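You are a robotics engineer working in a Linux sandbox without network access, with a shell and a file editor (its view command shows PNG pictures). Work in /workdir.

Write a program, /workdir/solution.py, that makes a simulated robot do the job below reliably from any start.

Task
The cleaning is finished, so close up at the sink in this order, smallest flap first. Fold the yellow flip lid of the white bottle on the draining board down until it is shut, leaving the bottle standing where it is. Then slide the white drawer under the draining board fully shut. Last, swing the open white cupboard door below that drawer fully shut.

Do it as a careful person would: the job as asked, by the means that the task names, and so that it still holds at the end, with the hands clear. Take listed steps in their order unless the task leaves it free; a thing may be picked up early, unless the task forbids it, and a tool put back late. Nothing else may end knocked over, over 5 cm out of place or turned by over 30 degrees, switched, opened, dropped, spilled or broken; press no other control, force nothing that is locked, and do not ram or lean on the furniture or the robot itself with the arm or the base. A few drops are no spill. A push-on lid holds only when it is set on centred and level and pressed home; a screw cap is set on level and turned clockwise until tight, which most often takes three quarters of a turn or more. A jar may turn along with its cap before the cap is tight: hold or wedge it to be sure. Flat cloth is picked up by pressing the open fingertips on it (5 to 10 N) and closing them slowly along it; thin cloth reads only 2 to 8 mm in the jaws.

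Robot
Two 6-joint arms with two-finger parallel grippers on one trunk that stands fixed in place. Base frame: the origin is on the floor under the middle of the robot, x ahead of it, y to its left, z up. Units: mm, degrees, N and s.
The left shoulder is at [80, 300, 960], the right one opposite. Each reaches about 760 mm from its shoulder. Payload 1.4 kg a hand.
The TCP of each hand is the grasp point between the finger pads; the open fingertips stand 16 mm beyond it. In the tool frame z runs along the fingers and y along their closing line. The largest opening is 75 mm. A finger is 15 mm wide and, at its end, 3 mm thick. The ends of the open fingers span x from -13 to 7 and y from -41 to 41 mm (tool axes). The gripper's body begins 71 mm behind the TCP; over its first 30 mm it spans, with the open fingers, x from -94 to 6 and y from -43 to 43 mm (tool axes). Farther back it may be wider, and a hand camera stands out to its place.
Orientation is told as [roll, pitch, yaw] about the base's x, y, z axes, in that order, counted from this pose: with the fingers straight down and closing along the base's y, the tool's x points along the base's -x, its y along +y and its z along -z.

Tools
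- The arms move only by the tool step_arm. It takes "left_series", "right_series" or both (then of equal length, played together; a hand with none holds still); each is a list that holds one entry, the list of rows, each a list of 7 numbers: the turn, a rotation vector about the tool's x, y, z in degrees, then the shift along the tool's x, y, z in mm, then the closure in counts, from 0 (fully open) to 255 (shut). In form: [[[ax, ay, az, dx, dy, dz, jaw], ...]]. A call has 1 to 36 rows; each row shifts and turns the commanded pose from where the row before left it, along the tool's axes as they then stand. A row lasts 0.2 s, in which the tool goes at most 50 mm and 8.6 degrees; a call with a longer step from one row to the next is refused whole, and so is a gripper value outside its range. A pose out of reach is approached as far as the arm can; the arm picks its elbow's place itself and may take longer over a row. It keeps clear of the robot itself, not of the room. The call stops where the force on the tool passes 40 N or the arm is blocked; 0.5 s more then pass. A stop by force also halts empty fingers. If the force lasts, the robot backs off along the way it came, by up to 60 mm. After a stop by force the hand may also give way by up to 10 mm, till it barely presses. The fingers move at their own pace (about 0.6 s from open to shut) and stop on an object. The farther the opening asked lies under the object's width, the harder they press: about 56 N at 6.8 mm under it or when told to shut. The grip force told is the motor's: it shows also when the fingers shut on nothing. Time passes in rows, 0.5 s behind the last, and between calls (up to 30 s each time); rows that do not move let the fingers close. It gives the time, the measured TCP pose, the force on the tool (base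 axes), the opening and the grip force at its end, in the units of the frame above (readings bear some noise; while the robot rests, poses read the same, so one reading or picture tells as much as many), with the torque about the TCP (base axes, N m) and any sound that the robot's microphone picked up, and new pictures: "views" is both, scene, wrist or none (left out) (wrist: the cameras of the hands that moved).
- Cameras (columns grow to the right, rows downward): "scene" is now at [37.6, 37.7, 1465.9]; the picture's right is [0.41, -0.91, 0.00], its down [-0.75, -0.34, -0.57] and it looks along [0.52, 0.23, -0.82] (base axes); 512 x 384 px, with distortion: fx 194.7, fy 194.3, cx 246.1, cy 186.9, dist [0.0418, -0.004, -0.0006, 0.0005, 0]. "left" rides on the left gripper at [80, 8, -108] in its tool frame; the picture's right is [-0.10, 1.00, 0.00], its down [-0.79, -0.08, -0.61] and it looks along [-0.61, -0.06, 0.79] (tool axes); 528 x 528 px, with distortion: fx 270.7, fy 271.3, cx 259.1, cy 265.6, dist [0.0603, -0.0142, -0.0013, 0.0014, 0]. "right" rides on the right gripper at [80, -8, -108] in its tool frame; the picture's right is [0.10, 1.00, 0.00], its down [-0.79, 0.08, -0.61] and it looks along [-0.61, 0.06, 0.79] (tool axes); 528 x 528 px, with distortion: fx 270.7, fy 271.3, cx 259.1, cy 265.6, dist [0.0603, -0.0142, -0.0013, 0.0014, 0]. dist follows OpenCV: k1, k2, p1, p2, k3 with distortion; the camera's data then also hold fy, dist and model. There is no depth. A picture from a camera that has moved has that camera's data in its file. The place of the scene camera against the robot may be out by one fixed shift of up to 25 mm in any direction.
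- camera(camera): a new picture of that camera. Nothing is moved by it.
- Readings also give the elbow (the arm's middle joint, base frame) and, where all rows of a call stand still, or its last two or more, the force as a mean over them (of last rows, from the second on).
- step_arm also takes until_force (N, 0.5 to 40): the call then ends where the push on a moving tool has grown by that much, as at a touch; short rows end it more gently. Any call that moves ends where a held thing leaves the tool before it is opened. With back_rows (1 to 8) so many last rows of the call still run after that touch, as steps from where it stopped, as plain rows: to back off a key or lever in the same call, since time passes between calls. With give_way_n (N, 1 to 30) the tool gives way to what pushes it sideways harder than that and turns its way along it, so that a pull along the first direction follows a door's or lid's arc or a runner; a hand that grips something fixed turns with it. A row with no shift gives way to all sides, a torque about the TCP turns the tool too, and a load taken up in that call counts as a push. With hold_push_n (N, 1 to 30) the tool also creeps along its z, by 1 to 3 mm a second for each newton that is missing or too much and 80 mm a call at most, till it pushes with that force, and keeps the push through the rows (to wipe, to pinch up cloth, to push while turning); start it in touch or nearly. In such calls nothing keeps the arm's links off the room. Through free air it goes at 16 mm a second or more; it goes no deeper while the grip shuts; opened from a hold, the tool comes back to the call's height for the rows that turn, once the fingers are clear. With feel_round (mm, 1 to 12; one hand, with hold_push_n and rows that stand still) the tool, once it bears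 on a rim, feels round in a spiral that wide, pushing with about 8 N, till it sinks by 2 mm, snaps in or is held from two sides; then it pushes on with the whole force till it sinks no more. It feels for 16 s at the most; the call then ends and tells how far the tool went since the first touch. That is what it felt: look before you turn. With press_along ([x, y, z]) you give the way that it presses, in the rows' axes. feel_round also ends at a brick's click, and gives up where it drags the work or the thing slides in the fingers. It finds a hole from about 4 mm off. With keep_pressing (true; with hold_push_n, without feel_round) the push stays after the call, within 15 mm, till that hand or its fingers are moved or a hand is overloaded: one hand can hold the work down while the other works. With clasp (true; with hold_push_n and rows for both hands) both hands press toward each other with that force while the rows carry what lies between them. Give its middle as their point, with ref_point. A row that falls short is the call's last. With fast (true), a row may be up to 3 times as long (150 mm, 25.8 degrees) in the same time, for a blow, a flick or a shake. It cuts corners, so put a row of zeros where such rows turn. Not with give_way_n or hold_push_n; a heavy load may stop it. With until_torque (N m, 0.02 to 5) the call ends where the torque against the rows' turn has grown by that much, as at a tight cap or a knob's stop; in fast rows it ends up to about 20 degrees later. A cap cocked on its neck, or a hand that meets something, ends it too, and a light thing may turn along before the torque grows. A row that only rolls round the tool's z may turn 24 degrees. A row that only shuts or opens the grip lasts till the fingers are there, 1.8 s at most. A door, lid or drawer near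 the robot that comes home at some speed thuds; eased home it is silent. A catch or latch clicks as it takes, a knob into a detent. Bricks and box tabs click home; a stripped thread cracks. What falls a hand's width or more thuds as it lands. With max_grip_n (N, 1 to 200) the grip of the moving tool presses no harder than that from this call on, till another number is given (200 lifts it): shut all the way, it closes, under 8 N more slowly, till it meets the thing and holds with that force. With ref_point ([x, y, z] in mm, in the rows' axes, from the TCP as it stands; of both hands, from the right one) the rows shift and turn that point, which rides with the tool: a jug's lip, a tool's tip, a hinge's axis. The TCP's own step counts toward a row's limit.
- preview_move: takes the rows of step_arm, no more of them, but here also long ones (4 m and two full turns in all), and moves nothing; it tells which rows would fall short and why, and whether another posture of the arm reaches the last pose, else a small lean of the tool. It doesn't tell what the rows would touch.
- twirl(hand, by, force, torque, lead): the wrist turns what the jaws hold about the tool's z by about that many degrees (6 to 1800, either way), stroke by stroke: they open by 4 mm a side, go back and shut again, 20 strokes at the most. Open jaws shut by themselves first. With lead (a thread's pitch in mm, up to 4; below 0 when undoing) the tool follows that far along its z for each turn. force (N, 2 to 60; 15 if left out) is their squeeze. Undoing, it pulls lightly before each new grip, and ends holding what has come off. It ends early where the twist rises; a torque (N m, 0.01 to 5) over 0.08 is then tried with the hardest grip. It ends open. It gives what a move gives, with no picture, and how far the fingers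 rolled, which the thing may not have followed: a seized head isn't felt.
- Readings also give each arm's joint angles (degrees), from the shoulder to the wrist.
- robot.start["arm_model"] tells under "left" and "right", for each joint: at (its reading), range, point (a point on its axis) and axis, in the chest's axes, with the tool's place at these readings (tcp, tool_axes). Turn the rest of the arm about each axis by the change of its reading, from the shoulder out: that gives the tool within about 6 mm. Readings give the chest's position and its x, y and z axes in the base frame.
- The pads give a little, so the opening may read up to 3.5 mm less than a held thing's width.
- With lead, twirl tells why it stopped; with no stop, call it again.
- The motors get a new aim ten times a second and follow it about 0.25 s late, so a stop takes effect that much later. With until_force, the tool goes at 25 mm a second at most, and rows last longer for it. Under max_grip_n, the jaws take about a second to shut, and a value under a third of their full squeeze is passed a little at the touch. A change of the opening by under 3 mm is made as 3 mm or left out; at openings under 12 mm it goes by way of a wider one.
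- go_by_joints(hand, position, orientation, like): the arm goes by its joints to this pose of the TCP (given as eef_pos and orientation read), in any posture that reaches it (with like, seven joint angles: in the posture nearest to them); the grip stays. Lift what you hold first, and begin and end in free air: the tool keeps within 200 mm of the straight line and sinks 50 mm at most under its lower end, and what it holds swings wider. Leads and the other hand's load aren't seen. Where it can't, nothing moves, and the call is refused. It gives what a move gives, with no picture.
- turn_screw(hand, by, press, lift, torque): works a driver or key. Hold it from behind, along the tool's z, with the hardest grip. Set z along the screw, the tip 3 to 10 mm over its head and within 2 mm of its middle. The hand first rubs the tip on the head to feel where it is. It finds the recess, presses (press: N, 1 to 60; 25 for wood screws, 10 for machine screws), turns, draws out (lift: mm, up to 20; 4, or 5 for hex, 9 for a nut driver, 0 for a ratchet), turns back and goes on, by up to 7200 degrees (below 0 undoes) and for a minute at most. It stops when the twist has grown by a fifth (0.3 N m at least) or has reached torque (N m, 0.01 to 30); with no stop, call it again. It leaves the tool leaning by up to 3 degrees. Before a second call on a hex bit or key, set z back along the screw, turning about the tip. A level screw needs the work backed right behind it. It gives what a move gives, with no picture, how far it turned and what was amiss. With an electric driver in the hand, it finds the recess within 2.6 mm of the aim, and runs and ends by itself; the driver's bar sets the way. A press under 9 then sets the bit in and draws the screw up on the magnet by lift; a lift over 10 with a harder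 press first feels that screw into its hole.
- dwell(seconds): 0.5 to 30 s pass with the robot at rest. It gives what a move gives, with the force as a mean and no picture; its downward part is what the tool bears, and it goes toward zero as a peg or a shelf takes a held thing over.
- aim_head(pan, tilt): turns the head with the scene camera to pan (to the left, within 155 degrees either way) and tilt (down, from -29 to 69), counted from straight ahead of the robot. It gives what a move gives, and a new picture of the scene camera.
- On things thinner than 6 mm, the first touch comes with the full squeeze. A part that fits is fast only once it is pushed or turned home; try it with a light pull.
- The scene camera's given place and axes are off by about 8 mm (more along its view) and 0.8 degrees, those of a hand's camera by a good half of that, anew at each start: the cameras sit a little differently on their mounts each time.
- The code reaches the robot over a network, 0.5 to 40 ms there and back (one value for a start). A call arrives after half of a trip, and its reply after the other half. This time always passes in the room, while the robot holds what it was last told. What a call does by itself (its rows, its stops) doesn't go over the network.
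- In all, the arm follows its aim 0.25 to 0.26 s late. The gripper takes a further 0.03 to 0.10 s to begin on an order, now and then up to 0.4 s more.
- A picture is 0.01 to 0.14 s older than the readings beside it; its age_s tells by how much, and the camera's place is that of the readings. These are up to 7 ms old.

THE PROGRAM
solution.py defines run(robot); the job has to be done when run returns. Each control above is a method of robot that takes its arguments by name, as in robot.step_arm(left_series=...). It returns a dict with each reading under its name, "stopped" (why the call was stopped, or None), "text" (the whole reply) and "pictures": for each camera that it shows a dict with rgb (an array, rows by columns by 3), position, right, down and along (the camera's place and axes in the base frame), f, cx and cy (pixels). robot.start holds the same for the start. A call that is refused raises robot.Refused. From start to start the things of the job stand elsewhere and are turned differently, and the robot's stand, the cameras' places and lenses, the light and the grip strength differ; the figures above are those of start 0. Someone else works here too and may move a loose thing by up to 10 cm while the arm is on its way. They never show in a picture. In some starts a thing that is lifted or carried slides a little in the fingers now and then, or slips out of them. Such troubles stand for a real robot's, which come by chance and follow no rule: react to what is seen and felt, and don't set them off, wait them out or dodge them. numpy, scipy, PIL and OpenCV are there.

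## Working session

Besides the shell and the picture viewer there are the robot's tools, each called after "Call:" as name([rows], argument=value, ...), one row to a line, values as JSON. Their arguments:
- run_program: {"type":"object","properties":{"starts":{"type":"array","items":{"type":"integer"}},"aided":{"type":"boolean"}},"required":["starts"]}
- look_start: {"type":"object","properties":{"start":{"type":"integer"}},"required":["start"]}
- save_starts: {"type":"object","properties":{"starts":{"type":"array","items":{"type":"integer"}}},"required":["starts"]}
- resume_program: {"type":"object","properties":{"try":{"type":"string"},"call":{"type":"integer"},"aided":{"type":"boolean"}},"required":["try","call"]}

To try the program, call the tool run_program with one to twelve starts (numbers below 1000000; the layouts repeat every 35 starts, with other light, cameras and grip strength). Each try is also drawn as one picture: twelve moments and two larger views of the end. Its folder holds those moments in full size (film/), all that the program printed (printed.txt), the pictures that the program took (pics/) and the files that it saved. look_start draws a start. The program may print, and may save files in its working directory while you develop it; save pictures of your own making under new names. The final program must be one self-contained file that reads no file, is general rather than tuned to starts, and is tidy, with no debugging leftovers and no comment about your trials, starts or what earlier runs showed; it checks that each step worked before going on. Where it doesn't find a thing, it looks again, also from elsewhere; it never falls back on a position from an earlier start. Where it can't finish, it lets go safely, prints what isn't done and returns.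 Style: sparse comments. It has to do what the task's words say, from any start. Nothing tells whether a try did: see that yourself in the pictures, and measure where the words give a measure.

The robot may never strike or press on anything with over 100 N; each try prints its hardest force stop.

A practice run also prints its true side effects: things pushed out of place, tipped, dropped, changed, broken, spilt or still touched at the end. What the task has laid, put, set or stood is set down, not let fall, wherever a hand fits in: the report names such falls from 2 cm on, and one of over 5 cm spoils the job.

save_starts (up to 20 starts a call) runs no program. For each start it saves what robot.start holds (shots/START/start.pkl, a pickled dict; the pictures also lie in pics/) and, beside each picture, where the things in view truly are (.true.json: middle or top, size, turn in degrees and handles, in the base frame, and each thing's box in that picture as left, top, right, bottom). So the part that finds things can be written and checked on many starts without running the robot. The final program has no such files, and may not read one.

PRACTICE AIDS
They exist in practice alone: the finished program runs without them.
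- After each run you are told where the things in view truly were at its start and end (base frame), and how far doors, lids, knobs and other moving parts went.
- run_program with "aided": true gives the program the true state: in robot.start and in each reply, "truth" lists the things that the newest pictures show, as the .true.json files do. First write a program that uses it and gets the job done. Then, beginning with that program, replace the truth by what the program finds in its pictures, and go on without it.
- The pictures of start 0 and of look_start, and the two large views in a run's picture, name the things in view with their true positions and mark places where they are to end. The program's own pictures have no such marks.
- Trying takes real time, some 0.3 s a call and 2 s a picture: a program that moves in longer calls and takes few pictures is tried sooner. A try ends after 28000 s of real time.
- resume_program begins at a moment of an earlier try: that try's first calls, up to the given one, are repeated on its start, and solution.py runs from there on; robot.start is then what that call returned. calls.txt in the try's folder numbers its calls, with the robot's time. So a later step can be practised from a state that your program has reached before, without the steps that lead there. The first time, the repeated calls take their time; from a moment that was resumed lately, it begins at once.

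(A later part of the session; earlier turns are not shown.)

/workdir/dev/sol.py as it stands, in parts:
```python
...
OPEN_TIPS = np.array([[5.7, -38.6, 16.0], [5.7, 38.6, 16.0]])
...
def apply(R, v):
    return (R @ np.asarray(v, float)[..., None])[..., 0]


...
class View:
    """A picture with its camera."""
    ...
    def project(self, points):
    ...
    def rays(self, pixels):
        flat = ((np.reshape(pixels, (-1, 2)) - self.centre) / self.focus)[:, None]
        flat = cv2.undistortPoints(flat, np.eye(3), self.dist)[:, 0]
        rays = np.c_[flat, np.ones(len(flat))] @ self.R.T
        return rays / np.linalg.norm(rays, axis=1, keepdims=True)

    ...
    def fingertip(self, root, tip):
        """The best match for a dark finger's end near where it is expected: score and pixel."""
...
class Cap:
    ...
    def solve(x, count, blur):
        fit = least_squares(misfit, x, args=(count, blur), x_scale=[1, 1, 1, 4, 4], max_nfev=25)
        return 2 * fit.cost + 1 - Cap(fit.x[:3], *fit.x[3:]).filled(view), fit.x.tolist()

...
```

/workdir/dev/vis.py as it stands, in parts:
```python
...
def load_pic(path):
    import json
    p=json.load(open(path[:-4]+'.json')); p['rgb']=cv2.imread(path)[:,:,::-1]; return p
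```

Call:
run_program(starts=[2024,2025,2026,2027,2028,2029,2030,2031,2032,2033,2034], aided=false)

```text
start 2024: the program ran to its end; ended at 114 s after 57 calls; force stops 0; side effects: none; picture: runs/036_start2024/film.png
truly, at the start (base frame, mm): cream cleaner flip lid middle [670.0, 126.0, 1085.0], turned to 100.0 degrees (shut 0.0, open 150.0); sink drawer middle [630.0, 113.0, 734.0], slid to 60.0 (shut 0.0, open 334.0); sink left door middle [468.0, 121.0, 390.0], turned to 20.0 degrees (shut 0.0, open 95.0); cream cleaner middle [670.0, 153.0, 962.0], turned -180.0 degrees; nail brush middle [695.0, 213.0, 721.0], turned -90.0 degrees; dish brush middle [695.0, 12.0, 724.0], turned -180.0 degrees; glass cleaner trigger middle [799.0, 209.0, 1016.0], turned to -0.0 degrees (shut 0.0, open 22.0); sink middle door middle [537.0, -293.0, 467.0], turned to 0.0 degrees (shut 0.0, open 95.0); dresser right drawer middle [695.0, 609.0, 750.0], slid to 0.0 (shut 0.0, open 322.0)
truly, at the end (base frame, mm): cream cleaner flip lid middle [670.0, 153.0, 1069.0], turned to -0.0 degrees (shut 0.0, open 150.0); sink drawer middle [690.0, 113.0, 734.0], slid to 0.0 (shut 0.0, open 334.0); sink left door middle [537.0, 112.0, 390.0], turned to 0.0 degrees (shut 0.0, open 95.0)
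truly, parts that move: cream cleaner flip lid turns from 0 (shut) to 150 (open) degrees: 100 at the start, -0 to 100 on the way, -0 at the end; sink drawer slides from 0 (shut) to 334 (open) mm: 60 at the start, -0 to 60 on the way, 0 at the end; sink left door turns from 0 (shut) to 95 (open) degrees: 20 at the start, 0 to 20 on the way, 0 at the end; glass cleaner trigger turns from 0 (shut) to 22 (open) degrees: -0 at the start, -0 to -0 on the way, -0 at the end; sink middle door turns from 0 (shut) to 95 (open) degrees: 0 at the start, 0 to 0 on the way, 0 at the end; dresser right drawer slides from 0 (shut) to 322 (open) mm: 0 at the start, 0 to 0 on the way, 0 at the end; bike cleaner trigger turns from 0 (shut) to 22 (open) degrees: -0 at the start, -0 to -0 on the way, -0 at the end; chain oil button slides from 0 (shut) to 4 (open) mm: -0 at the start, -0 to -0 on the way, -0 at the end
The lid, the drawer and the door are shut.

start 2025: the program ran to its end; ended at 116 s after 62 calls; force stops 0; side effects: none; picture: runs/036_start2025/film.png
truly, at the start (base frame, mm): cream cleaner flip lid middle [486.0, 518.0, 1085.0], turned to 100.0 degrees (shut 0.0, open 150.0); sink drawer middle [472.0, 419.0, 734.0], slid to 60.0 (shut 0.0, open 334.0); sink left door middle [351.0, 311.0, 390.0], turned to 20.0 degrees (shut 0.0, open 95.0); sink plug middle [327.0, 444.0, 719.0], turned -135.0 degrees; dish brush middle [589.0, 394.0, 724.0], turned -135.0 degrees; cream cleaner middle [467.0, 537.0, 962.0], turned -135.0 degrees; bike cleaner middle [645.0, 611.0, 1001.0], turned -55.0 degrees; glass cleaner middle [543.0, 686.0, 961.0], turned -55.0 degrees; bike cleaner trigger middle [620.0, 594.0, 1096.0], turned to -0.0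 degrees (shut 0.0, open 22.0); chain oil middle [753.0, 534.0, 970.0], turned -55.0 degrees
truly, at the end (base frame, mm): cream cleaner flip lid middle [466.0, 538.0, 1069.0], turned to -0.0 degrees (shut 0.0, open 150.0); sink drawer middle [514.0, 461.0, 734.0], slid to 0.0 (shut 0.0, open 334.0); sink left door middle [407.0, 353.0, 390.0], turned to 0.0 degrees (shut 0.0, open 95.0); cream cleaner middle [467.0, 537.0, 962.0], turned -135.0 degrees; glass cleaner trigger middle [518.0, 668.0, 1016.0], turned to -0.0 degrees (shut 0.0, open 22.0); dresser right drawer middle [167.0, 816.0, 750.0], slid to 0.0 (shut 0.0, open 322.0); descaler spray middle [87.0, 908.0, 1000.0], turned -55.0 degrees; glass cleaner middle [543.0, 686.0, 961.0], turned -55.0 degrees
truly, parts that move: cream cleaner flip lid turns from 0 (shut) to 150 (open) degrees: 100 at the start, -0 to 100 on the way, -0 at the end; sink drawer slides from 0 (shut) to 334 (open) mm: 60 at the start, -0 to 60 on the way, 0 at the end; sink left door turns from 0 (shut) to 95 (open) degrees: 20 at the start, 0 to 20 on the way, 0 at the end; bike cleaner trigger turns from 0 (shut) to 22 (open) degrees: -0 at the start, -0 to -0 on the way, -0 at the end; dresser right drawer slides from 0 (shut) to 322 (open) mm: 0 at the start, 0 to 0 on the way, 0 at the end; glass cleaner trigger turns from 0 (shut) to 22 (open) degrees: -0 at the start, -0 to -0 on the way, -0 at the end; chain oil button slides from 0 (shut) to 4 (open) mm: -0 at the start, -0 to -0 on the way, -0 at the end; sink middle door turns from 0 (shut) to 95 (open) degrees: 0 at the start, 0 to 0 on the way, 0 at the end
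The lid, the drawer and the door are shut.

start 2026: the program ran to its end; ended at 110 s after 56 calls; force stops 0; side effects: none; picture: runs/036_start2026/film.png
truly, at the start (base frame, mm): cream cleaner flip lid middle [632.0, 452.0, 1085.0], turned to 100.0 degrees (shut 0.0, open 150.0); sink drawer middle [578.0, 313.0, 734.0], slid to 60.0 (shut 0.0, open 334.0); sink left door middle [457.0, 204.0, 390.0], turned to 20.0 degrees (shut 0.0, open 95.0); sink plug middle [433.0, 338.0, 719.0], turned -135.0 degrees; cream cleaner middle [612.0, 471.0, 962.0], turned -135.0 degrees; dish brush middle [695.0, 288.0, 724.0], turned -135.0 degrees; glass cleaner trigger middle [663.0, 602.0, 1016.0], turned to -0.0 degrees (shut 0.0, open 22.0); glass cleaner middle [688.0, 619.0, 961.0], turned -55.0 degrees; dresser right drawer middle [273.0, 710.0, 750.0], slid to 0.0 (shut 0.0, open 322.0)
truly, at the end (base frame, mm): cream cleaner flip lid middle [612.0, 471.0, 1069.0], turned to -0.0 degrees (shut 0.0, open 150.0); sink drawer middle [620.0, 355.0, 734.0], slid to -0.0 (shut 0.0, open 334.0); sink left door middle [513.0, 247.0, 390.0], turned to 0.0 degrees (shut 0.0, open 95.0); dresser right drawer middle [273.0, 710.0, 750.0], slid to 0.0 (shut 0.0, open 322.0); steel pot lid middle [513.0, 760.0, 911.0], turned -135.0 degrees
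truly, parts that move: cream cleaner flip lid turns from 0 (shut) to 150 (open) degrees: 100 at the start, -0 to 100 on the way, -0 at the end; sink drawer slides from 0 (shut) to 334 (open) mm: 60 at the start, -0 to 60 on the way, -0 at the end; sink left door turns from 0 (shut) to 95 (open) degrees: 20 at the start, 0 to 20 on the way, 0 at the end; glass cleaner trigger turns from 0 (shut) to 22 (open) degrees: -0 at the start, -0 to -0 on the way, -0 at the end; dresser right drawer slides from 0 (shut) to 322 (open) mm: 0 at the start, 0 to 0 on the way, 0 at the end; bike cleaner trigger turns from 0 (shut) to 22 (open) degrees: -0 at the start, -0 to -0 on the way, -0 at the end; chain oil button slides from 0 (shut) to 4 (open) mm: -0 at the start, -0 to -0 on the way, -0 at the end; sink middle door turns from 0 (shut) to 95 (open) degrees: 0 at the start, 0 to 0 on the way, 0 at the end
The lid, the drawer and the door are shut.

start 2027: the program ran to its end; ended at 135 s after 77 calls; force stops 0; side effects: none; picture: runs/036_start2027/film.png
truly, at the start (base frame, mm): cream cleaner flip lid middle [745.0, 173.0, 1085.0], turned to 100.0 degrees (shut 0.0, open 150.0); sink drawer middle [630.0, 113.0, 734.0], slid to 60.0 (shut 0.0, open 334.0); sink left door middle [468.0, 121.0, 390.0], turned to 20.0 degrees (shut 0.0, open 95.0); sink plug middle [545.0, 233.0, 719.0], turned -180.0 degrees; cream cleaner middle [745.0, 200.0, 962.0], turned -180.0 degrees; dish brush middle [695.0, 12.0, 724.0], turned -180.0 degrees; sink middle door middle [537.0, -293.0, 467.0], turned to 0.0 degrees (shut 0.0, open 95.0)
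truly, at the end (base frame, mm): cream cleaner flip lid middle [745.0, 200.0, 1069.0], turned to -0.0 degrees (shut 0.0, open 150.0); sink drawer middle [690.0, 113.0, 734.0], slid to -0.0 (shut 0.0, open 334.0); sink left door middle [537.0, 112.0, 390.0], turned to -0.0 degrees (shut 0.0, open 95.0)
truly, parts that move: cream cleaner flip lid turns from 0 (shut) to 150 (open) degrees: 100 at the start, -0 to 100 on the way, -0 at the end; sink drawer slides from 0 (shut) to 334 (open) mm: 60 at the start, -0 to 60 on the way, -0 at the end; sink left door turns from 0 (shut) to 95 (open) degrees: 20 at the start, 0 to 20 on the way, -0 at the end; sink middle door turns from 0 (shut) to 95 (open) degrees: 0 at the start, 0 to 0 on the way, 0 at the end; bike cleaner trigger turns from 0 (shut) to 22 (open) degrees: -0 at the start, -0 to -0 on the way, -0 at the end; glass cleaner trigger turns from 0 (shut) to 22 (open) degrees: -0 at the start, -0 to -0 on the way, -0 at the end; chain oil button slides from 0 (shut) to 4 (open) mm: -0 at the start, -0 to -0 on the way, -0 at the end
The lid, the drawer and the door are shut.

start 2028: the program ran to its end; ended at 125 s after 66 calls; force stops 0; side effects: none; picture: runs/036_start2028/film.png
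truly, at the start (base frame, mm): cream cleaner flip lid middle [632.0, 452.0, 1085.0], turned to 100.0 degrees (shut 0.0, open 150.0); sink drawer middle [578.0, 313.0, 734.0], slid to 60.0 (shut 0.0, open 334.0); sink left door middle [457.0, 204.0, 390.0], turned to 20.0 degrees (shut 0.0, open 95.0); sink plug middle [433.0, 338.0, 719.0], turned -135.0 degrees; cream cleaner middle [612.0, 471.0, 962.0], turned -135.0 degrees; dish brush middle [695.0, 288.0, 724.0], turned -135.0 degrees; glass cleaner trigger middle [663.0, 602.0, 1016.0], turned to -0.0 degrees (shut 0.0, open 22.0); glass cleaner middle [688.0, 619.0, 961.0], turned -55.0 degrees; dresser right drawer middle [273.0, 710.0, 750.0], slid to 0.0 (shut 0.0, open 322.0)
truly, at the end (base frame, mm): cream cleaner flip lid middle [612.0, 471.0, 1069.0], turned to -0.0 degrees (shut 0.0, open 150.0); sink drawer middle [620.0, 355.0, 734.0], slid to 0.0 (shut 0.0, open 334.0); sink left door middle [513.0, 247.0, 390.0], turned to 0.0 degrees (shut 0.0, open 95.0); dresser right drawer middle [273.0, 710.0, 750.0], slid to 0.0 (shut 0.0, open 322.0); cream cleaner middle [612.0, 471.0, 962.0], turned -135.0 degrees
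truly, parts that move: cream cleaner flip lid turns from 0 (shut) to 150 (open) degrees: 100 at the start, -0 to 100 on the way, -0 at the end; sink drawer slides from 0 (shut) to 334 (open) mm: 60 at the start, -0 to 60 on the way, 0 at the end; sink left door turns from 0 (shut) to 95 (open) degrees: 20 at the start, 0 to 20 on the way, 0 at the end; glass cleaner trigger turns from 0 (shut) to 22 (open) degrees: -0 at the start, -0 to -0 on the way, -0 at the end; dresser right drawer slides from 0 (shut) to 322 (open) mm: 0 at the start, 0 to 0 on the way, 0 at the end; bike cleaner trigger turns from 0 (shut) to 22 (open) degrees: -0 at the start, -0 to -0 on the way, -0 at the end; chain oil button slides from 0 (shut) to 4 (open) mm: -0 at the start, -0 to -0 on the way, -0 at the end; sink middle door turns from 0 (shut) to 95 (open) degrees: 0 at the start, 0 to 0 on the way, 0 at the end
The lid, the drawer and the door are shut.

start 2029: the program ran to its end; ended at 114 s after 60 calls; force stops 0; side effects: none; picture: runs/036_start2029/film.png
truly, at the start (base frame, mm): cream cleaner flip lid middle [745.0, 173.0, 1085.0], turned to 100.0 degrees (shut 0.0, open 150.0); sink drawer middle [630.0, 113.0, 734.0], slid to 60.0 (shut 0.0, open 334.0); sink left door middle [468.0, 121.0, 390.0], turned to 20.0 degrees (shut 0.0, open 95.0); sink plug middle [545.0, 233.0, 719.0], turned -180.0 degrees; nail brush middle [695.0, 213.0, 721.0], turned -90.0 degrees; cream cleaner middle [745.0, 200.0, 962.0], turned -180.0 degrees; dish brush middle [695.0, 12.0, 724.0], turned -180.0 degrees; sink middle door middle [537.0, -293.0, 467.0], turned to 0.0 degrees (shut 0.0, open 95.0)
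truly, at the end (base frame, mm): cream cleaner flip lid middle [745.0, 200.0, 1069.0], turned to -0.0 degrees (shut 0.0, open 150.0); sink drawer middle [690.0, 113.0, 734.0], slid to 0.0 (shut 0.0, open 334.0); sink left door middle [537.0, 112.0, 390.0], turned to -0.0 degrees (shut 0.0, open 95.0)
truly, parts that move: cream cleaner flip lid turns from 0 (shut) to 150 (open) degrees: 100 at the start, -0 to 100 on the way, -0 at the end; sink drawer slides from 0 (shut) to 334 (open) mm: 60 at the start, -0 to 60 on the way, 0 at the end; sink left door turns from 0 (shut) to 95 (open) degrees: 20 at the start, 0 to 20 on the way, -0 at the end; sink middle door turns from 0 (shut) to 95 (open) degrees: 0 at the start, 0 to 0 on the way, 0 at the end; bike cleaner trigger turns from 0 (shut) to 22 (open) degrees: -0 at the start, -0 to -0 on the way, -0 at the end; glass cleaner trigger turns from 0 (shut) to 22 (open) degrees: -0 at the start, -0 to -0 on the way, -0 at the end; chain oil button slides from 0 (shut) to 4 (open) mm: -0 at the start, -0 to -0 on the way, -0 at the end
The lid, the drawer and the door are shut.

start 2030: the program ran to its end; ended at 154 s after 105 calls; force stops 0; side effects: none; picture: runs/036_start2030/film.png
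truly, at the start (base frame, mm): cream cleaner flip lid middle [528.0, 348.0, 1085.0], turned to 100.0 degrees (shut 0.0, open 150.0); sink drawer middle [578.0, 313.0, 734.0], slid to 60.0 (shut 0.0, open 334.0); sink left door middle [457.0, 204.0, 390.0], turned to 20.0 degrees (shut 0.0, open 95.0); cream cleaner middle [509.0, 368.0, 962.0], turned -135.0 degrees; glass cleaner trigger middle [560.0, 499.0, 1016.0], turned to -0.0 degrees (shut 0.0, open 22.0); glass cleaner middle [585.0, 516.0, 961.0], turned -55.0 degrees; dish brush middle [695.0, 288.0, 724.0], turned -135.0 degrees; bike cleaner middle [688.0, 442.0, 1001.0], turned -55.0 degrees; bike cleaner trigger middle [663.0, 424.0, 1096.0], turned to -0.0 degrees (shut 0.0, open 22.0); dresser right drawer middle [273.0, 710.0, 750.0], slid to 0.0 (shut 0.0, open 322.0)
truly, at the end (base frame, mm): cream cleaner flip lid middle [528.0, 348.0, 1085.0], turned to 100.0 degrees (shut 0.0, open 150.0); sink drawer middle [578.0, 313.0, 734.0], slid to 60.0 (shut 0.0, open 334.0); sink left door middle [457.0, 204.0, 390.0], turned to 20.0 degrees (shut 0.0, open 95.0); descaler spray trigger middle [168.0, 785.0, 1062.0], turned to -0.0 degrees (shut 0.0, open 22.0); descaler spray middle [193.0, 802.0, 1000.0], turned -55.0 degrees; dresser right drawer middle [273.0, 710.0, 750.0], slid to 0.0 (shut 0.0, open 322.0); cream cleaner middle [509.0, 368.0, 962.0], turned -135.0 degrees; glass cleaner trigger middle [560.0, 499.0, 1016.0], turned to -0.0 degrees (shut 0.0, open 22.0); glass cleaner middle [585.0, 516.0, 961.0], turned -55.0 degrees; steel pot lid middle [513.0, 760.0, 911.0], turned -135.0 degrees
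truly, parts that move: cream cleaner flip lid turns from 0 (shut) to 150 (open) degrees: 100 at the start, 100 to 100 on the way, 100 at the end; sink drawer slides from 0 (shut) to 334 (open) mm: 60 at the start, 60 to 60 on the way, 60 at the end; sink left door turns from 0 (shut) to 95 (open) degrees: 20 at the start, 20 to 20 on the way, 20 at the end; glass cleaner trigger turns from 0 (shut) to 22 (open) degrees: -0 at the start, -0 to -0 on the way, -0 at the end; bike cleaner trigger turns from 0 (shut) to 22 (open) degrees: -0 at the start, -0 to -0 on the way, -0 at the end; dresser right drawer slides from 0 (shut) to 322 (open) mm: 0 at the start, 0 to 0 on the way, 0 at the end; descaler spray trigger turns from 0 (shut) to 22 (open) degrees: -0 at the start, -0 to -0 on the way, -0 at the end
Setback: the bottle's place could not be made sure of
Setback: the bottle's place could not be made sure of
Setback: the bottle's place could not be made sure of
Not shut: the bottle's lid, the drawer, the cupboard door

start 2031: the program ran to its end; ended at 119 s after 60 calls; force stops 0; side effects: none; picture: runs/036_start2031/film.png
truly, at the start (base frame, mm): cream cleaner flip lid middle [694.0, -96.0, 1085.0], turned to 100.0 degrees (shut 0.0, open 150.0); sink drawer middle [666.0, -154.0, 734.0], slid to 60.0 (shut 0.0, open 334.0); sink left door middle [558.0, -33.0, 390.0], turned to 20.0 degrees (shut 0.0, open 95.0); dish brush middle [642.0, -270.0, 724.0], turned 135.0 degrees; cream cleaner middle [713.0, -76.0, 962.0], turned 135.0 degrees; bike cleaner middle [787.0, -255.0, 1001.0], turned -145.0 degrees; chain oil middle [781.0, -435.0, 970.0], turned -145.0 degrees; sink middle door middle [314.0, -375.0, 467.0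], turned to 0.0 degrees (shut 0.0, open 95.0); bike cleaner trigger middle [769.0, -230.0, 1096.0], turned to -0.0 degrees (shut 0.0, open 22.0)
truly, at the end (base frame, mm): cream cleaner flip lid middle [713.0, -76.0, 1069.0], turned to -0.0 degrees (shut 0.0, open 150.0); sink drawer middle [709.0, -196.0, 734.0], slid to 0.0 (shut 0.0, open 334.0); sink left door middle [600.0, -89.0, 390.0], turned to 0.0 degrees (shut 0.0, open 95.0); tap spout middle [394.0, -784.0, 1055.0], turned to 0.0 degrees (shut -65.0, open 15.0); hot tap middle [502.0, -762.0, 915.0], turned to -0.0 degrees (shut 0.0, open 120.0); cold tap middle [416.0, -848.0, 915.0], turned to 0.0 degrees (shut 0.0, open 120.0)
truly, parts that move: cream cleaner flip lid turns from 0 (shut) to 150 (open) degrees: 100 at the start, -0 to 100 on the way, -0 at the end; sink drawer slides from 0 (shut) to 334 (open) mm: 60 at the start, 0 to 60 on the way, 0 at the end; sink left door turns from 0 (shut) to 95 (open) degrees: 20 at the start, 0 to 20 on the way, 0 at the end; sink middle door turns from 0 (shut) to 95 (open) degrees: 0 at the start, 0 to 0 on the way, 0 at the end; bike cleaner trigger turns from 0 (shut) to 22 (open) degrees: -0 at the start, -0 to -0 on the way, -0 at the end; tap spout turns from -65 (shut) to 15 (open) degrees: 0 at the start, 0 to 0 on the way, 0 at the end; hot tap turns from 0 (shut) to 120 (open) degrees: -0 at the start, -0 to -0 on the way, -0 at the end; cold tap turns from 0 (shut) to 120 (open) degrees: 0 at the start, 0 to 0 on the way, 0 at the end
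The lid, the drawer and the door are shut.

start 2032: the program ran to its end; ended at 117 s after 63 calls; force stops 0; side effects: none; picture: runs/036_start2032/film.png
truly, at the start (base frame, mm): cream cleaner flip lid middle [756.0, 223.0, 1085.0], turned to 100.0 degrees (shut 0.0, open 150.0); sink drawer middle [780.0, 163.0, 734.0], slid to 60.0 (shut 0.0, open 334.0); sink left door middle [618.0, 171.0, 390.0], turned to 20.0 degrees (shut 0.0, open 95.0); cream cleaner middle [756.0, 250.0, 962.0], turned -180.0 degrees
truly, at the end (base frame, mm): cream cleaner flip lid middle [756.0, 250.0, 1069.0], turned to -0.0 degrees (shut 0.0, open 150.0); sink drawer middle [840.0, 163.0, 734.0], slid to 0.0 (shut 0.0, open 334.0); sink left door middle [687.0, 162.0, 390.0], turned to 0.0 degrees (shut 0.0, open 95.0)
truly, parts that move: cream cleaner flip lid turns from 0 (shut) to 150 (open) degrees: 100 at the start, -0 to 100 on the way, -0 at the end; sink drawer slides from 0 (shut) to 334 (open) mm: 60 at the start, -0 to 60 on the way, 0 at the end; sink left door turns from 0 (shut) to 95 (open) degrees: 20 at the start, 0 to 20 on the way, 0 at the end; bike cleaner trigger turns from 0 (shut) to 22 (open) degrees: -0 at the start, -0 to -0 on the way, -0 at the end; glass cleaner trigger turns from 0 (shut) to 22 (open) degrees: -0 at the start, -0 to -0 on the way, -0 at the end; chain oil button slides from 0 (shut) to 4 (open) mm: -0 at the start, -0 to -0 on the way, -0 at the end; sink middle door turns from 0 (shut) to 95 (open) degrees: 0 at the start, 0 to 0 on the way, 0 at the end
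The lid, the drawer and the door are shut.

start 2033: the program ran to its end; ended at 134 s after 69 calls; force stops 0; side effects: none; picture: runs/036_start2033/film.png
truly, at the start (base frame, mm): cream cleaner flip lid middle [538.0, 480.0, 1085.0], turned to 100.0 degrees (shut 0.0, open 150.0); sink drawer middle [578.0, 384.0, 734.0], slid to 60.0 (shut 0.0, open 334.0); sink left door middle [457.0, 275.0, 390.0], turned to 20.0 degrees (shut 0.0, open 95.0); sink plug middle [433.0, 408.0, 719.0], turned -135.0 degrees; cream cleaner middle [519.0, 499.0, 962.0], turned -135.0 degrees; dish brush middle [695.0, 359.0, 724.0], turned -135.0 degrees; glass cleaner trigger middle [570.0, 630.0, 1016.0], turned to -0.0 degrees (shut 0.0, open 22.0); glass cleaner middle [595.0, 648.0, 961.0], turned -55.0 degrees; bike cleaner middle [698.0, 573.0, 1001.0], turned -55.0 degrees; bike cleaner trigger middle [673.0, 556.0, 1096.0], turned to -0.0 degrees (shut 0.0, open 22.0)
truly, at the end (base frame, mm): cream cleaner flip lid middle [519.0, 499.0, 1069.0], turned to -0.0 degrees (shut 0.0, open 150.0); sink drawer middle [620.0, 426.0, 734.0], slid to 0.0 (shut 0.0, open 334.0); sink left door middle [513.0, 318.0, 390.0], turned to 0.0 degrees (shut 0.0, open 95.0); cream cleaner middle [519.0, 499.0, 962.0], turned -135.0 degrees; descaler spray middle [193.0, 873.0, 1000.0], turned -55.0 degrees; dresser right drawer middle [273.0, 781.0, 750.0], slid to 0.0 (shut 0.0, open 322.0); glass cleaner trigger middle [570.0, 630.0, 1016.0], turned to -0.0 degrees (shut 0.0, open 22.0)
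truly, parts that move: cream cleaner flip lid turns from 0 (shut) to 150 (open) degrees: 100 at the start, -0 to 100 on the way, -0 at the end; sink drawer slides from 0 (shut) to 334 (open) mm: 60 at the start, -0 to 60 on the way, 0 at the end; sink left door turns from 0 (shut) to 95 (open) degrees: 20 at the start, 0 to 20 on the way, 0 at the end; glass cleaner trigger turns from 0 (shut) to 22 (open) degrees: -0 at the start, -0 to -0 on the way, -0 at the end; bike cleaner trigger turns from 0 (shut) to 22 (open) degrees: -0 at the start, -0 to -0 on the way, -0 at the end; dresser right drawer slides from 0 (shut) to 322 (open) mm: 0 at the start, 0 to 0 on the way, 0 at the end; chain oil button slides from 0 (shut) to 4 (open) mm: -0 at the start, -0 to -0 on the way, -0 at the end; sink middle door turns from 0 (shut) to 95 (open) degrees: 0 at the start, 0 to 0 on the way, 0 at the end
The lid, the drawer and the door are shut.

start 2034: the program ran to its end; ended at 113 s after 59 calls; force stops 0; side effects: none; picture: runs/036_start2034/film.png
truly, at the start (base frame, mm): cream cleaner flip lid middle [634.0, 455.0, 1085.0], turned to 100.0 degrees (shut 0.0, open 150.0); sink drawer middle [578.0, 313.0, 734.0], slid to 60.0 (shut 0.0, open 334.0); sink left door middle [457.0, 204.0, 390.0], turned to 20.0 degrees (shut 0.0, open 95.0); sink plug middle [433.0, 338.0, 719.0], turned -135.0 degrees; cream cleaner middle [615.0, 474.0, 962.0], turned -135.0 degrees; dish brush middle [695.0, 288.0, 724.0], turned -135.0 degrees; glass cleaner trigger middle [666.0, 605.0, 1016.0], turned to -0.0 degrees (shut 0.0, open 22.0); glass cleaner middle [691.0, 622.0, 961.0], turned -55.0 degrees; dresser right drawer middle [273.0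, 710.0, 750.0], slid to 0.0 (shut 0.0, open 322.0)
truly, at the end (base frame, mm): cream cleaner flip lid middle [615.0, 474.0, 1069.0], turned to -0.0 degrees (shut 0.0, open 150.0); sink drawer middle [620.0, 355.0, 734.0], slid to 0.0 (shut 0.0, open 334.0); sink left door middle [513.0, 247.0, 390.0], turned to 0.0 degrees (shut 0.0, open 95.0); dresser right drawer middle [273.0, 710.0, 750.0], slid to 0.0 (shut 0.0, open 322.0); cream cleaner middle [615.0, 474.0, 962.0], turned -135.0 degrees; steel pot lid middle [513.0, 760.0, 911.0], turned -135.0 degrees
truly, parts that move: cream cleaner flip lid turns from 0 (shut) to 150 (open) degrees: 100 at the start, -0 to 100 on the way, -0 at the end; sink drawer slides from 0 (shut) to 334 (open) mm: 60 at the start, -0 to 60 on the way, 0 at the end; sink left door turns from 0 (shut) to 95 (open) degrees: 20 at the start, 0 to 20 on the way, 0 at the end; glass cleaner trigger turns from 0 (shut) to 22 (open) degrees: -0 at the start, -0 to -0 on the way, -0 at the end; dresser right drawer slides from 0 (shut) to 322 (open) mm: 0 at the start, 0 to 0 on the way, 0 at the end; bike cleaner trigger turns from 0 (shut) to 22 (open) degrees: -0 at the start, -0 to -0 on the way, -0 at the end; chain oil button slides from 0 (shut) to 4 (open) mm: -0 at the start, -0 to -0 on the way, -0 at the end; sink middle door turns from 0 (shut) to 95 (open) degrees: 0 at the start, 0 to 0 on the way, 0 at the end
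The lid, the drawer and the door are shut.
```

View /workdir/runs/036_start2030/film.png

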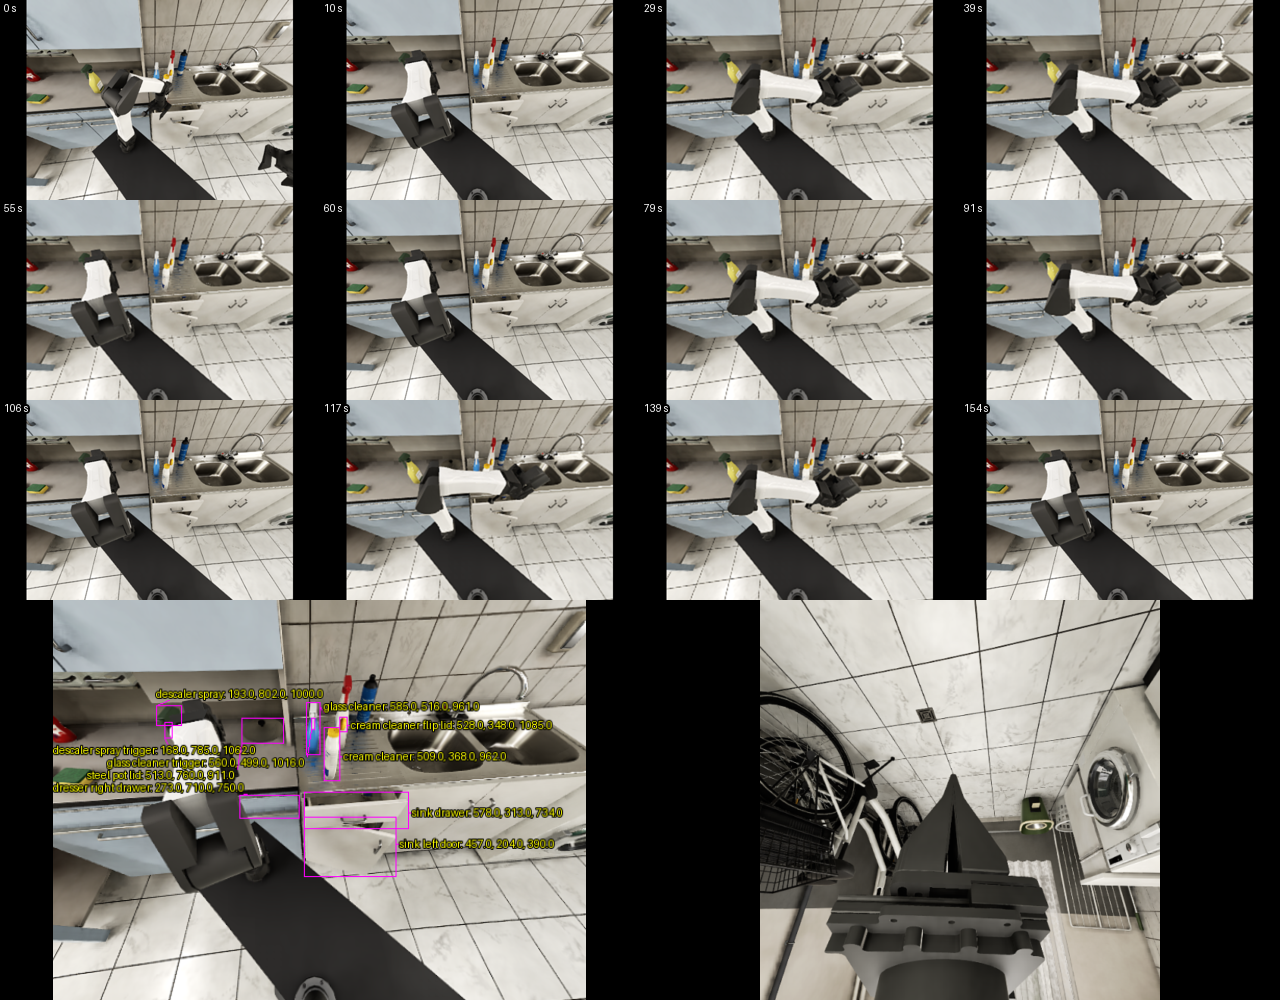

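```bash
cd /workdir; cp solution.py dev/final_v1.py; ls runs/036_start2030 runs/036_start2030/pics | head -80; cut -c1-150 runs/036_start2030/calls.txt | head -45; ls dev
```

```text
runs/036_start2030:
calls.txt
film
film.png
pics
printed.txt
solution.py

runs/036_start2030/pics:
000_left.json
000_left.png
000_right.json
000_right.png
000_scene.json
000_scene.png
006_scene.json
006_scene.png
011_left.json
011_left.png
014_left.json
014_left.png
018_left.json
018_left.png
022_left.json
022_left.png
025_left.json
025_left.png
029_left.json
029_left.png
033_left.json
033_left.png
036_left.json
036_left.png
040_left.json
040_left.png
047_scene.json
047_scene.png
048_scene.json
048_scene.png
053_left.json
053_left.png
056_left.json
056_left.png
060_left.json
060_left.png
064_left.json
064_left.png
067_left.json
067_left.png
071_left.json
071_left.png
074_left.json
074_left.png
078_left.json
078_left.png
082_left.json
082_left.png
088_scene.json
088_scene.png
089_scene.json
089_scene.png
094_left.json
094_left.png
097_left.json
097_left.png
101_left.json
101_left.png
104_left.json
104_left.png
108_left.json
108_left.png
111_left.json
111_left.png
115_left.json
115_left.png
118_left.json
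118_left.png
122_left.json
122_left.png
1 1.3 s go_by_joints
2 4.6 s step_arm
3 5.3 s go_by_joints
4 8.7 s step_arm
5 9.8 s aim_head
6 14.5 s preview_move
7 18.1 s step_arm
8 19.2 s step_arm
9 19.9 s step_arm
10 21.5 s preview_move
11 22.6 s step_arm
12 23.4 s step_arm
13 24.9 s preview_move
14 26.0 s step_arm
15 26.7 s step_arm
16 28.5 s preview_move
17 29.5 s step_arm
18 30.2 s step_arm
19 32.0 s preview_move
20 33.0 s step_arm
21 33.7 s step_arm
22 35.5 s preview_move
23 36.6 s step_arm
24 37.3 s step_arm
25 39.2 s preview_move
26 40.4 s step_arm
27 41.1 s step_arm
28 42.8 s preview_move
29 43.7 s step_arm
30 44.4 s step_arm
31 46.1 s preview_move
32 47.2 s step_arm
33 47.9 s step_arm
34 49.8 s go_by_joints
35 50.5 s go_by_joints
36 51.2 s preview_move
37 54.9 s step_arm
38 56.0 s aim_head
39 59.5 s aim_head
40 63.9 s preview_move
41 67.6 s step_arm
42 68.8 s step_arm
43 69.5 s step_arm
44 71.2 s preview_move
45 72.4 s step_arm
__pycache__
brief.sh
build.sh
ed.py
final.py
final.sh
final_v1.py
fits.pkl
kin.py
lib.py
lint.py
mkset.py
mont.py
old
old_job.py
p_arm.py
p_base.py
p_cap.py
p_find.py
p_job.py
p_unit.py
p_vis.py
reach.py
rect.py
set.pkl
show.sh
sol.py
sol_024.py
sol_old.py
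sumr.py
t1.py
t2.py
t3.py
t4.py
tavg.py
tcap.py
tcap2.py
tdbg.py
tfit.py
tlid.py
topt.py
tov.py
tplan.py
treach.py
truth.py
ttip.py
ttip2.py
ttip3.py
ttune.py
tun2.py
tunit.py
tz.py
vis.py
```

```bash
cd /workdir; cat runs/036_start2030/pics/011_left.json; echo; cat dev/ttip3.py; cat dev/p_cap.py | sed -n '/class HandCamera/,$p'; python - <<'P'
from PIL import Image
d='/workdir/runs/036_start2030/pics/'
ims=[Image.open(d+n+'.png').convert('RGB') for n in ('000_left','011_left','014_left','018_left','053_left','094_left')]
W=Image.new('RGB',(528*3,528*2))
for i,m in enumerate(ims): W.paste(m,(528*(i%3),528*(i//3)))
W.save('/workdir/dev/v_2030.png')
P
```

```text
{"position": [299.7, 188.6, 1076.0], "right": [-0.3222, 0.64, 0.6976], "down": [-0.0157, -0.7404, 0.672], "along": [0.9465, 0.2055, 0.2486], "f": 270.7, "cx": 259.1, "cy": 265.6, "fy": 271.3, "dist": [0.0603, -0.0142, -0.0013, 0.0014, 0], "model": "radial", "age_s": 0.124}
from sol import *; import sol,glob,re,sys,json,inspect
from vis import load_pic
grid = np.dstack(np.meshgrid(*[np.arange(-135, 136) / 3] * 2))
def det(v,root,tip,up,down,half,maxch):
    root, tip = v.project(np.array([root, tip])); ahead = (tip - root) / np.linalg.norm(tip - root)
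    pixels = np.float32(tip + grid @ np.array([[-ahead[1], ahead[0]], ahead]))
    patch = cv2.remap(v.rgb.max(-1) if maxch else v.gray, pixels, None, cv2.INTER_CUBIC)
    x, y = np.moveaxis(grid[135-3*up:136+3*down, 135-3*half:136+3*half], -1, 0)
    wedge = np.float32(np.clip(np.maximum(y, np.abs(x) + y / 2 - 1.8), -0.8, 0.8))
    match = cv2.matchTemplate(np.log(np.float32(np.clip(patch, 30, 160))), wedge, cv2.TM_CCOEFF_NORMED)
    _, best, _, (column, row) = cv2.minMaxLoc(match)
    return np.r_[pixels[row + 3*up, column + 3*half], best]
runs=[]
for d in sorted(glob.glob('../runs/0[12]*_*')):
  if int(d[8:11])<19: continue
  for hand in 'left','right':
    fs=sorted(glob.glob(f'{d}/pics/*_{hand}.png'))
    if len(fs)<3: continue
    sg=1 if hand=='left' else -1
    A=Rotation.from_matrix(np.array([[-0.10*sg,1,0],[-.79,-.08*sg,-.61],[-.61,-.06*sg,.79]]).T).as_matrix(); vs=[]
    for f in fs[:3]+fs[-1:]:
        v=View(load_pic(f)); R=v.R@A.T; p=v.position-R@[80,8*sg,-108]; vs.append((v,R,p+OPEN_TIPS@R.T))
    runs.append((d[8:],vs))
for par in (12,4,8,0),(12,4,8,1),(16,6,12,1),(20,6,14,1),(20,8,16,1):
    good=[];bad=[];first=[];res=[];sh=[]
    for d,vs in runs:
        out=np.array([[det(v,t-16*R[:,2],t,*par) for t in tips] for v,R,tips in vs])
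        best=out[out[:,:,2].argmax(0),[0,1]]; e=np.linalg.norm(out[:,:,:2]-best[:,:2],axis=-1)
        good+=list(out[:,:,2][e<2]); bad+=list(out[:,:,2][e>=2]); first.append([out[:k,:,2].max(0).min() for k in (2,3)])
        v,R,tips=vs[1]; rays=v.rays(best[:,:2]); across = np.eye(3) - rays[:, :, None] * rays[:, None]
        c=np.linalg.solve(across.sum(0), apply(across, tips).sum(0)); res.append(np.linalg.norm(apply(across,tips-c))); sh.append((c-v.position)@R)
    print(par,'good',np.percentile(good,[10,25,50])*100,'bad',np.sort(bad)[-5:]*100,'by far',np.sort(np.array(first)[:,0])[:6]*100,'by near',np.sort(np.array(first)[:,1])[:4]*100,'res',np.sort(res)[-3:])
print(np.mean(sh,0),np.std(sh,0),np.abs(sh).max(0))
```

View /workdir/dev/v_2030.png

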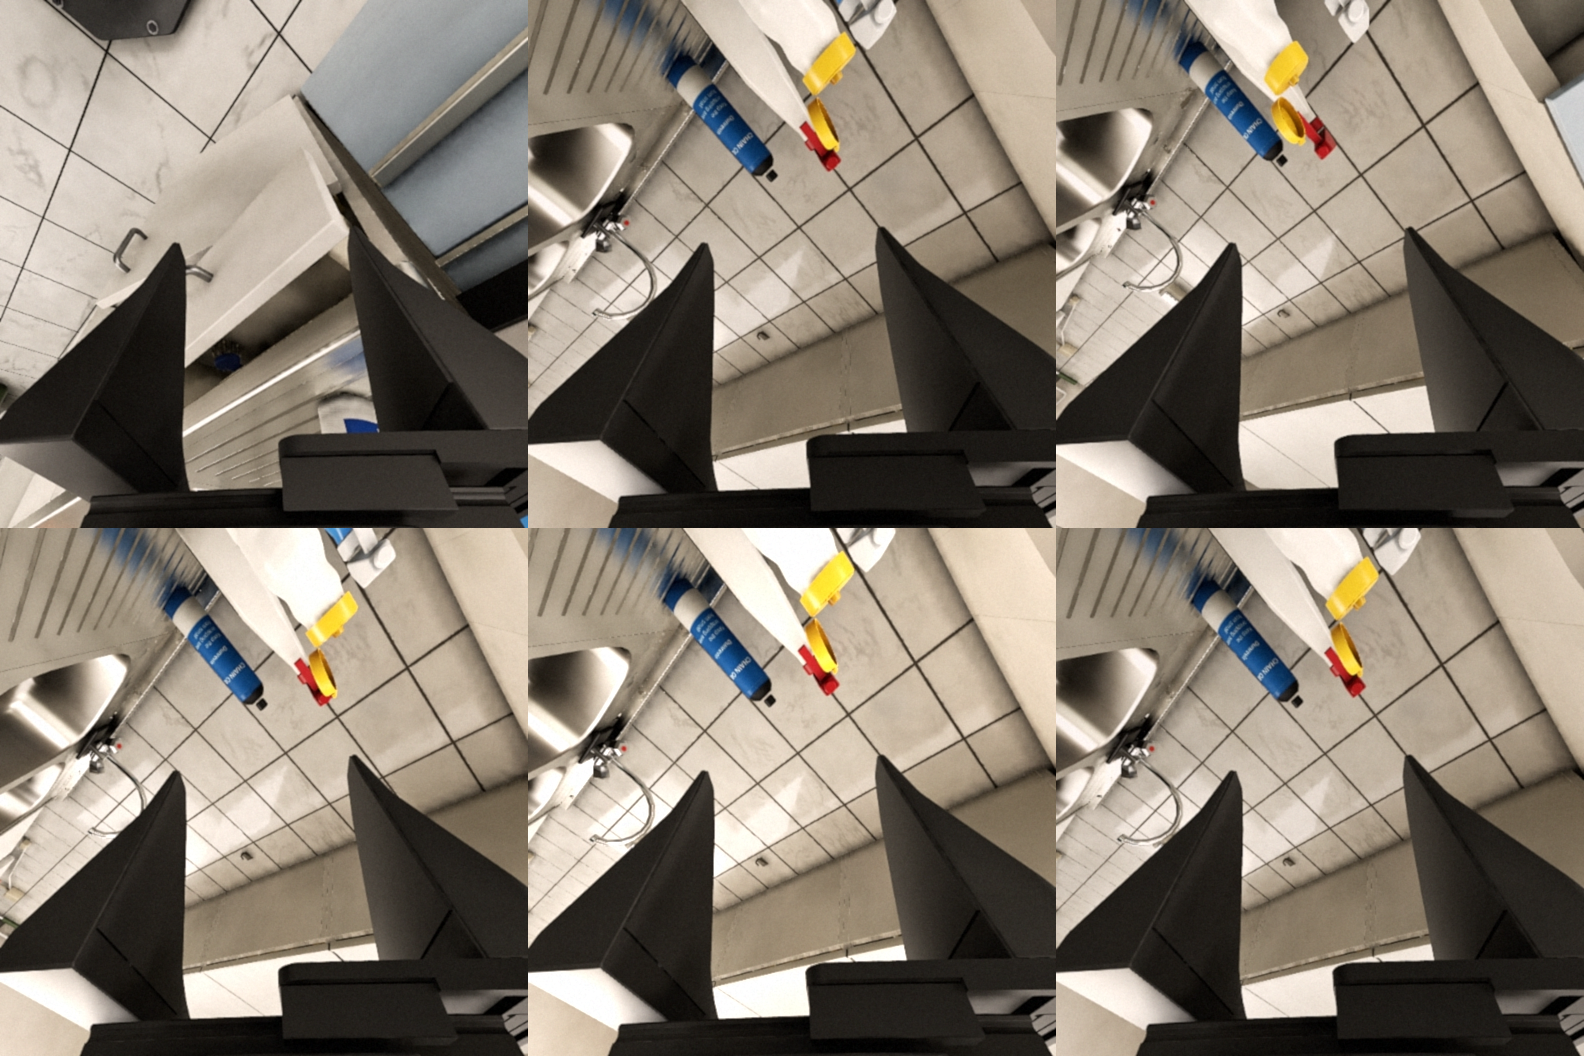

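```bash
cd /workdir/dev; cat > ttip4.py <<'P'
from sol import *; import glob,sys,pickle,os
from vis import load_pic
rows=[]
for d in sorted(glob.glob('../runs/0*_*')):
  if int(d[8:11])<19: continue
  for hand in 'left','right':
    fs=sorted(glob.glob(f'{d}/pics/*_{hand}.png'))
    if not fs: continue
    sg=1 if hand=='left' else -1
    A=Rotation.from_matrix(np.array([[-0.10*sg,1,0],[-.79,-.08*sg,-.61],[-.61,-.06*sg,.79]]).T).as_matrix()
    best=[(-9,None)]*2; log=[]
    for f in fs[:4]:
        v=View(load_pic(f)); R=v.R@A.T; p=v.position-R@[80,8*sg,-108]; tips=p+OPEN_TIPS@R.T
        now=[v.fingertip(t-16*R[:,2],t) for t in tips]
        best=[max(a,b) for a,b in zip(best,now)]
        sc,px=zip(*best); rays=v.rays(px); across=np.eye(3)-rays[:,:,None]*rays[:,None]
        c=np.linalg.solve(across.sum(0),apply(across,tips).sum(0)); res=np.linalg.norm(apply(across,tips-c))
        log.append((min(sc),res,(c-v.position)@R,np.array(px)-v.project(tips)))
    rows.append((d[8:],hand,log))
pickle.dump(rows,open('tips4.pkl','wb'))
np.set_printoptions(precision=2,suppress=True,linewidth=200)
for d,h,log in rows:
    if '2030' in d:
        for l in log: print(d,h,*l[:3],l[3].ravel())
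good=[(d,h,*log[-1]) for d,h,log in rows if log[-1][0]>0.85]
print(len(rows),len(good))
res=np.array([g[3] for g in good]); sh=np.array([g[4] for g in good])
print('res',np.percentile(res,[50,90,99,100])); print('shift mean',sh.mean(0),'sd',sh.std(0),'norm',np.percentile(np.linalg.norm(sh,axis=1),[50,90,99,100]))
for g in sorted(good,key=lambda g:-g[3])[:8]: print(g[:5],g[5].ravel())
print()
for g in sorted(good,key=lambda g:-np.linalg.norm(g[4]))[:8]: print(g[:5],g[5].ravel())
P
python ttip4.py
```

```text
036_start2030 left 0.7859949469566345 11.481959707050336 [-16.59  -0.4   13.15] [ -8.53   1.67   5.32 -36.26]
036_start2030 left 0.9177600145339966 0.2536866089038848 [-11.48  -3.35  19.64] [-8.53  1.67 19.22 -1.6 ]
036_start2030 left 0.9177600145339966 0.25368660890384087 [-11.48  -3.35  19.64] [-8.53  1.67 19.22 -1.6 ]
036_start2030 left 0.9177600145339966 0.2536866089038862 [-11.48  -3.35  19.64] [-8.53  1.67 19.22 -1.6 ]
036_start2030 right 0.9138447046279907 0.3535412604126377 [ 0.59  3.08 -5.  ] [-3.83 -3.78 -7.64 -4.88]
281 242
res [0.23 0.54 0.9  1.15]
shift mean [-0.12 -0.21  0.07] sd [4.01 2.93 4.59] norm [ 5.93  9.94 13.15 23.  ]
('027_start1019', 'right', 0.9250317215919495, np.float64(1.1479699765301505), array([-5.38, -4.59, -3.8 ])) [  9.78 -10.35   9.86 -13.18]
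('021_start53', 'left', 0.9303253293037415, np.float64(0.9128276761593217), array([-5.5 , -2.89, -1.69])) [  3.46  -9.74   5.76 -12.92]
('023_start76', 'left', 0.8937394618988037, np.float64(0.9094196027138477), array([-8.92, -3.59, 10.16])) [-1.82 -3.58 13.66 -7.94]
('034_start2010', 'left', 0.9230800867080688, np.float64(0.8881658957618265), array([ 5.81, -0.94, -5.59])) [ 6.33  2.12 -1.08  5.16]
('033_start1031', 'right', 0.9261725544929504, np.float64(0.8610786755840826), array([ 0.19,  1.03, -4.52])) [-0.19 -2.98 -3.56 -5.41]
('034_start2006', 'right', 0.9081721901893616, np.float64(0.8317811517740532), array([ 7.98, -6.39, -1.51])) [13.43 13.62  6.99 10.5 ]
('023_start95', 'right', 0.878913402557373, np.float64(0.8253385572460911), array([0.6 , 5.59, 4.72])) [-13.07   3.54  -9.08   6.07]
('034_start2007', 'right', 0.8714827299118042, np.float64(0.8168059297395764), array([-1.99,  0.59,  6.09])) [-4.09  3.7   2.53  1.87]

('036_start2030', 'left', 0.9177600145339966, np.float64(0.2536866089038862), array([-11.48,  -3.35,  19.64])) [-8.53  1.67 19.22 -1.6 ]
('023_start76', 'left', 0.8937394618988037, np.float64(0.9094196027138477), array([-8.92, -3.59, 10.16])) [-1.82 -3.58 13.66 -7.94]
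('022_start68', 'right', 0.8706570863723755, np.float64(0.07450876192498038), array([-5.43,  2.27, 11.79])) [-10.93   1.91   3.45   3.3 ]
('034_start2005', 'right', 0.918237030506134, np.float64(0.07707215736055317), array([  8.03,  -0.02, -10.37])) [ 4.83  3.12 -7.38  2.18]
('035_start2014', 'right', 0.8965368270874023, np.float64(0.2017984163136584), array([  3.23,  -2.97, -12.  ])) [10.25 -5.45 -0.83 -5.76]
('027_start1018', 'left', 0.9114245176315308, np.float64(0.0834337293611126), array([-2.34, -5.44, 11.02])) [ 4.82  6.9  16.77  6.31]
('035_start2018', 'right', 0.9386886954307556, np.float64(0.36272787819514923), array([ 5.54,  4.67, -9.68])) [ -4.2   -0.32 -14.04  -2.01]
('034_start2002', 'right', 0.9211586117744446, np.float64(0.2945017326696898), array([10.65,  1.84, -5.03])) [-0.15 11.51 -9.97 11.08]
```

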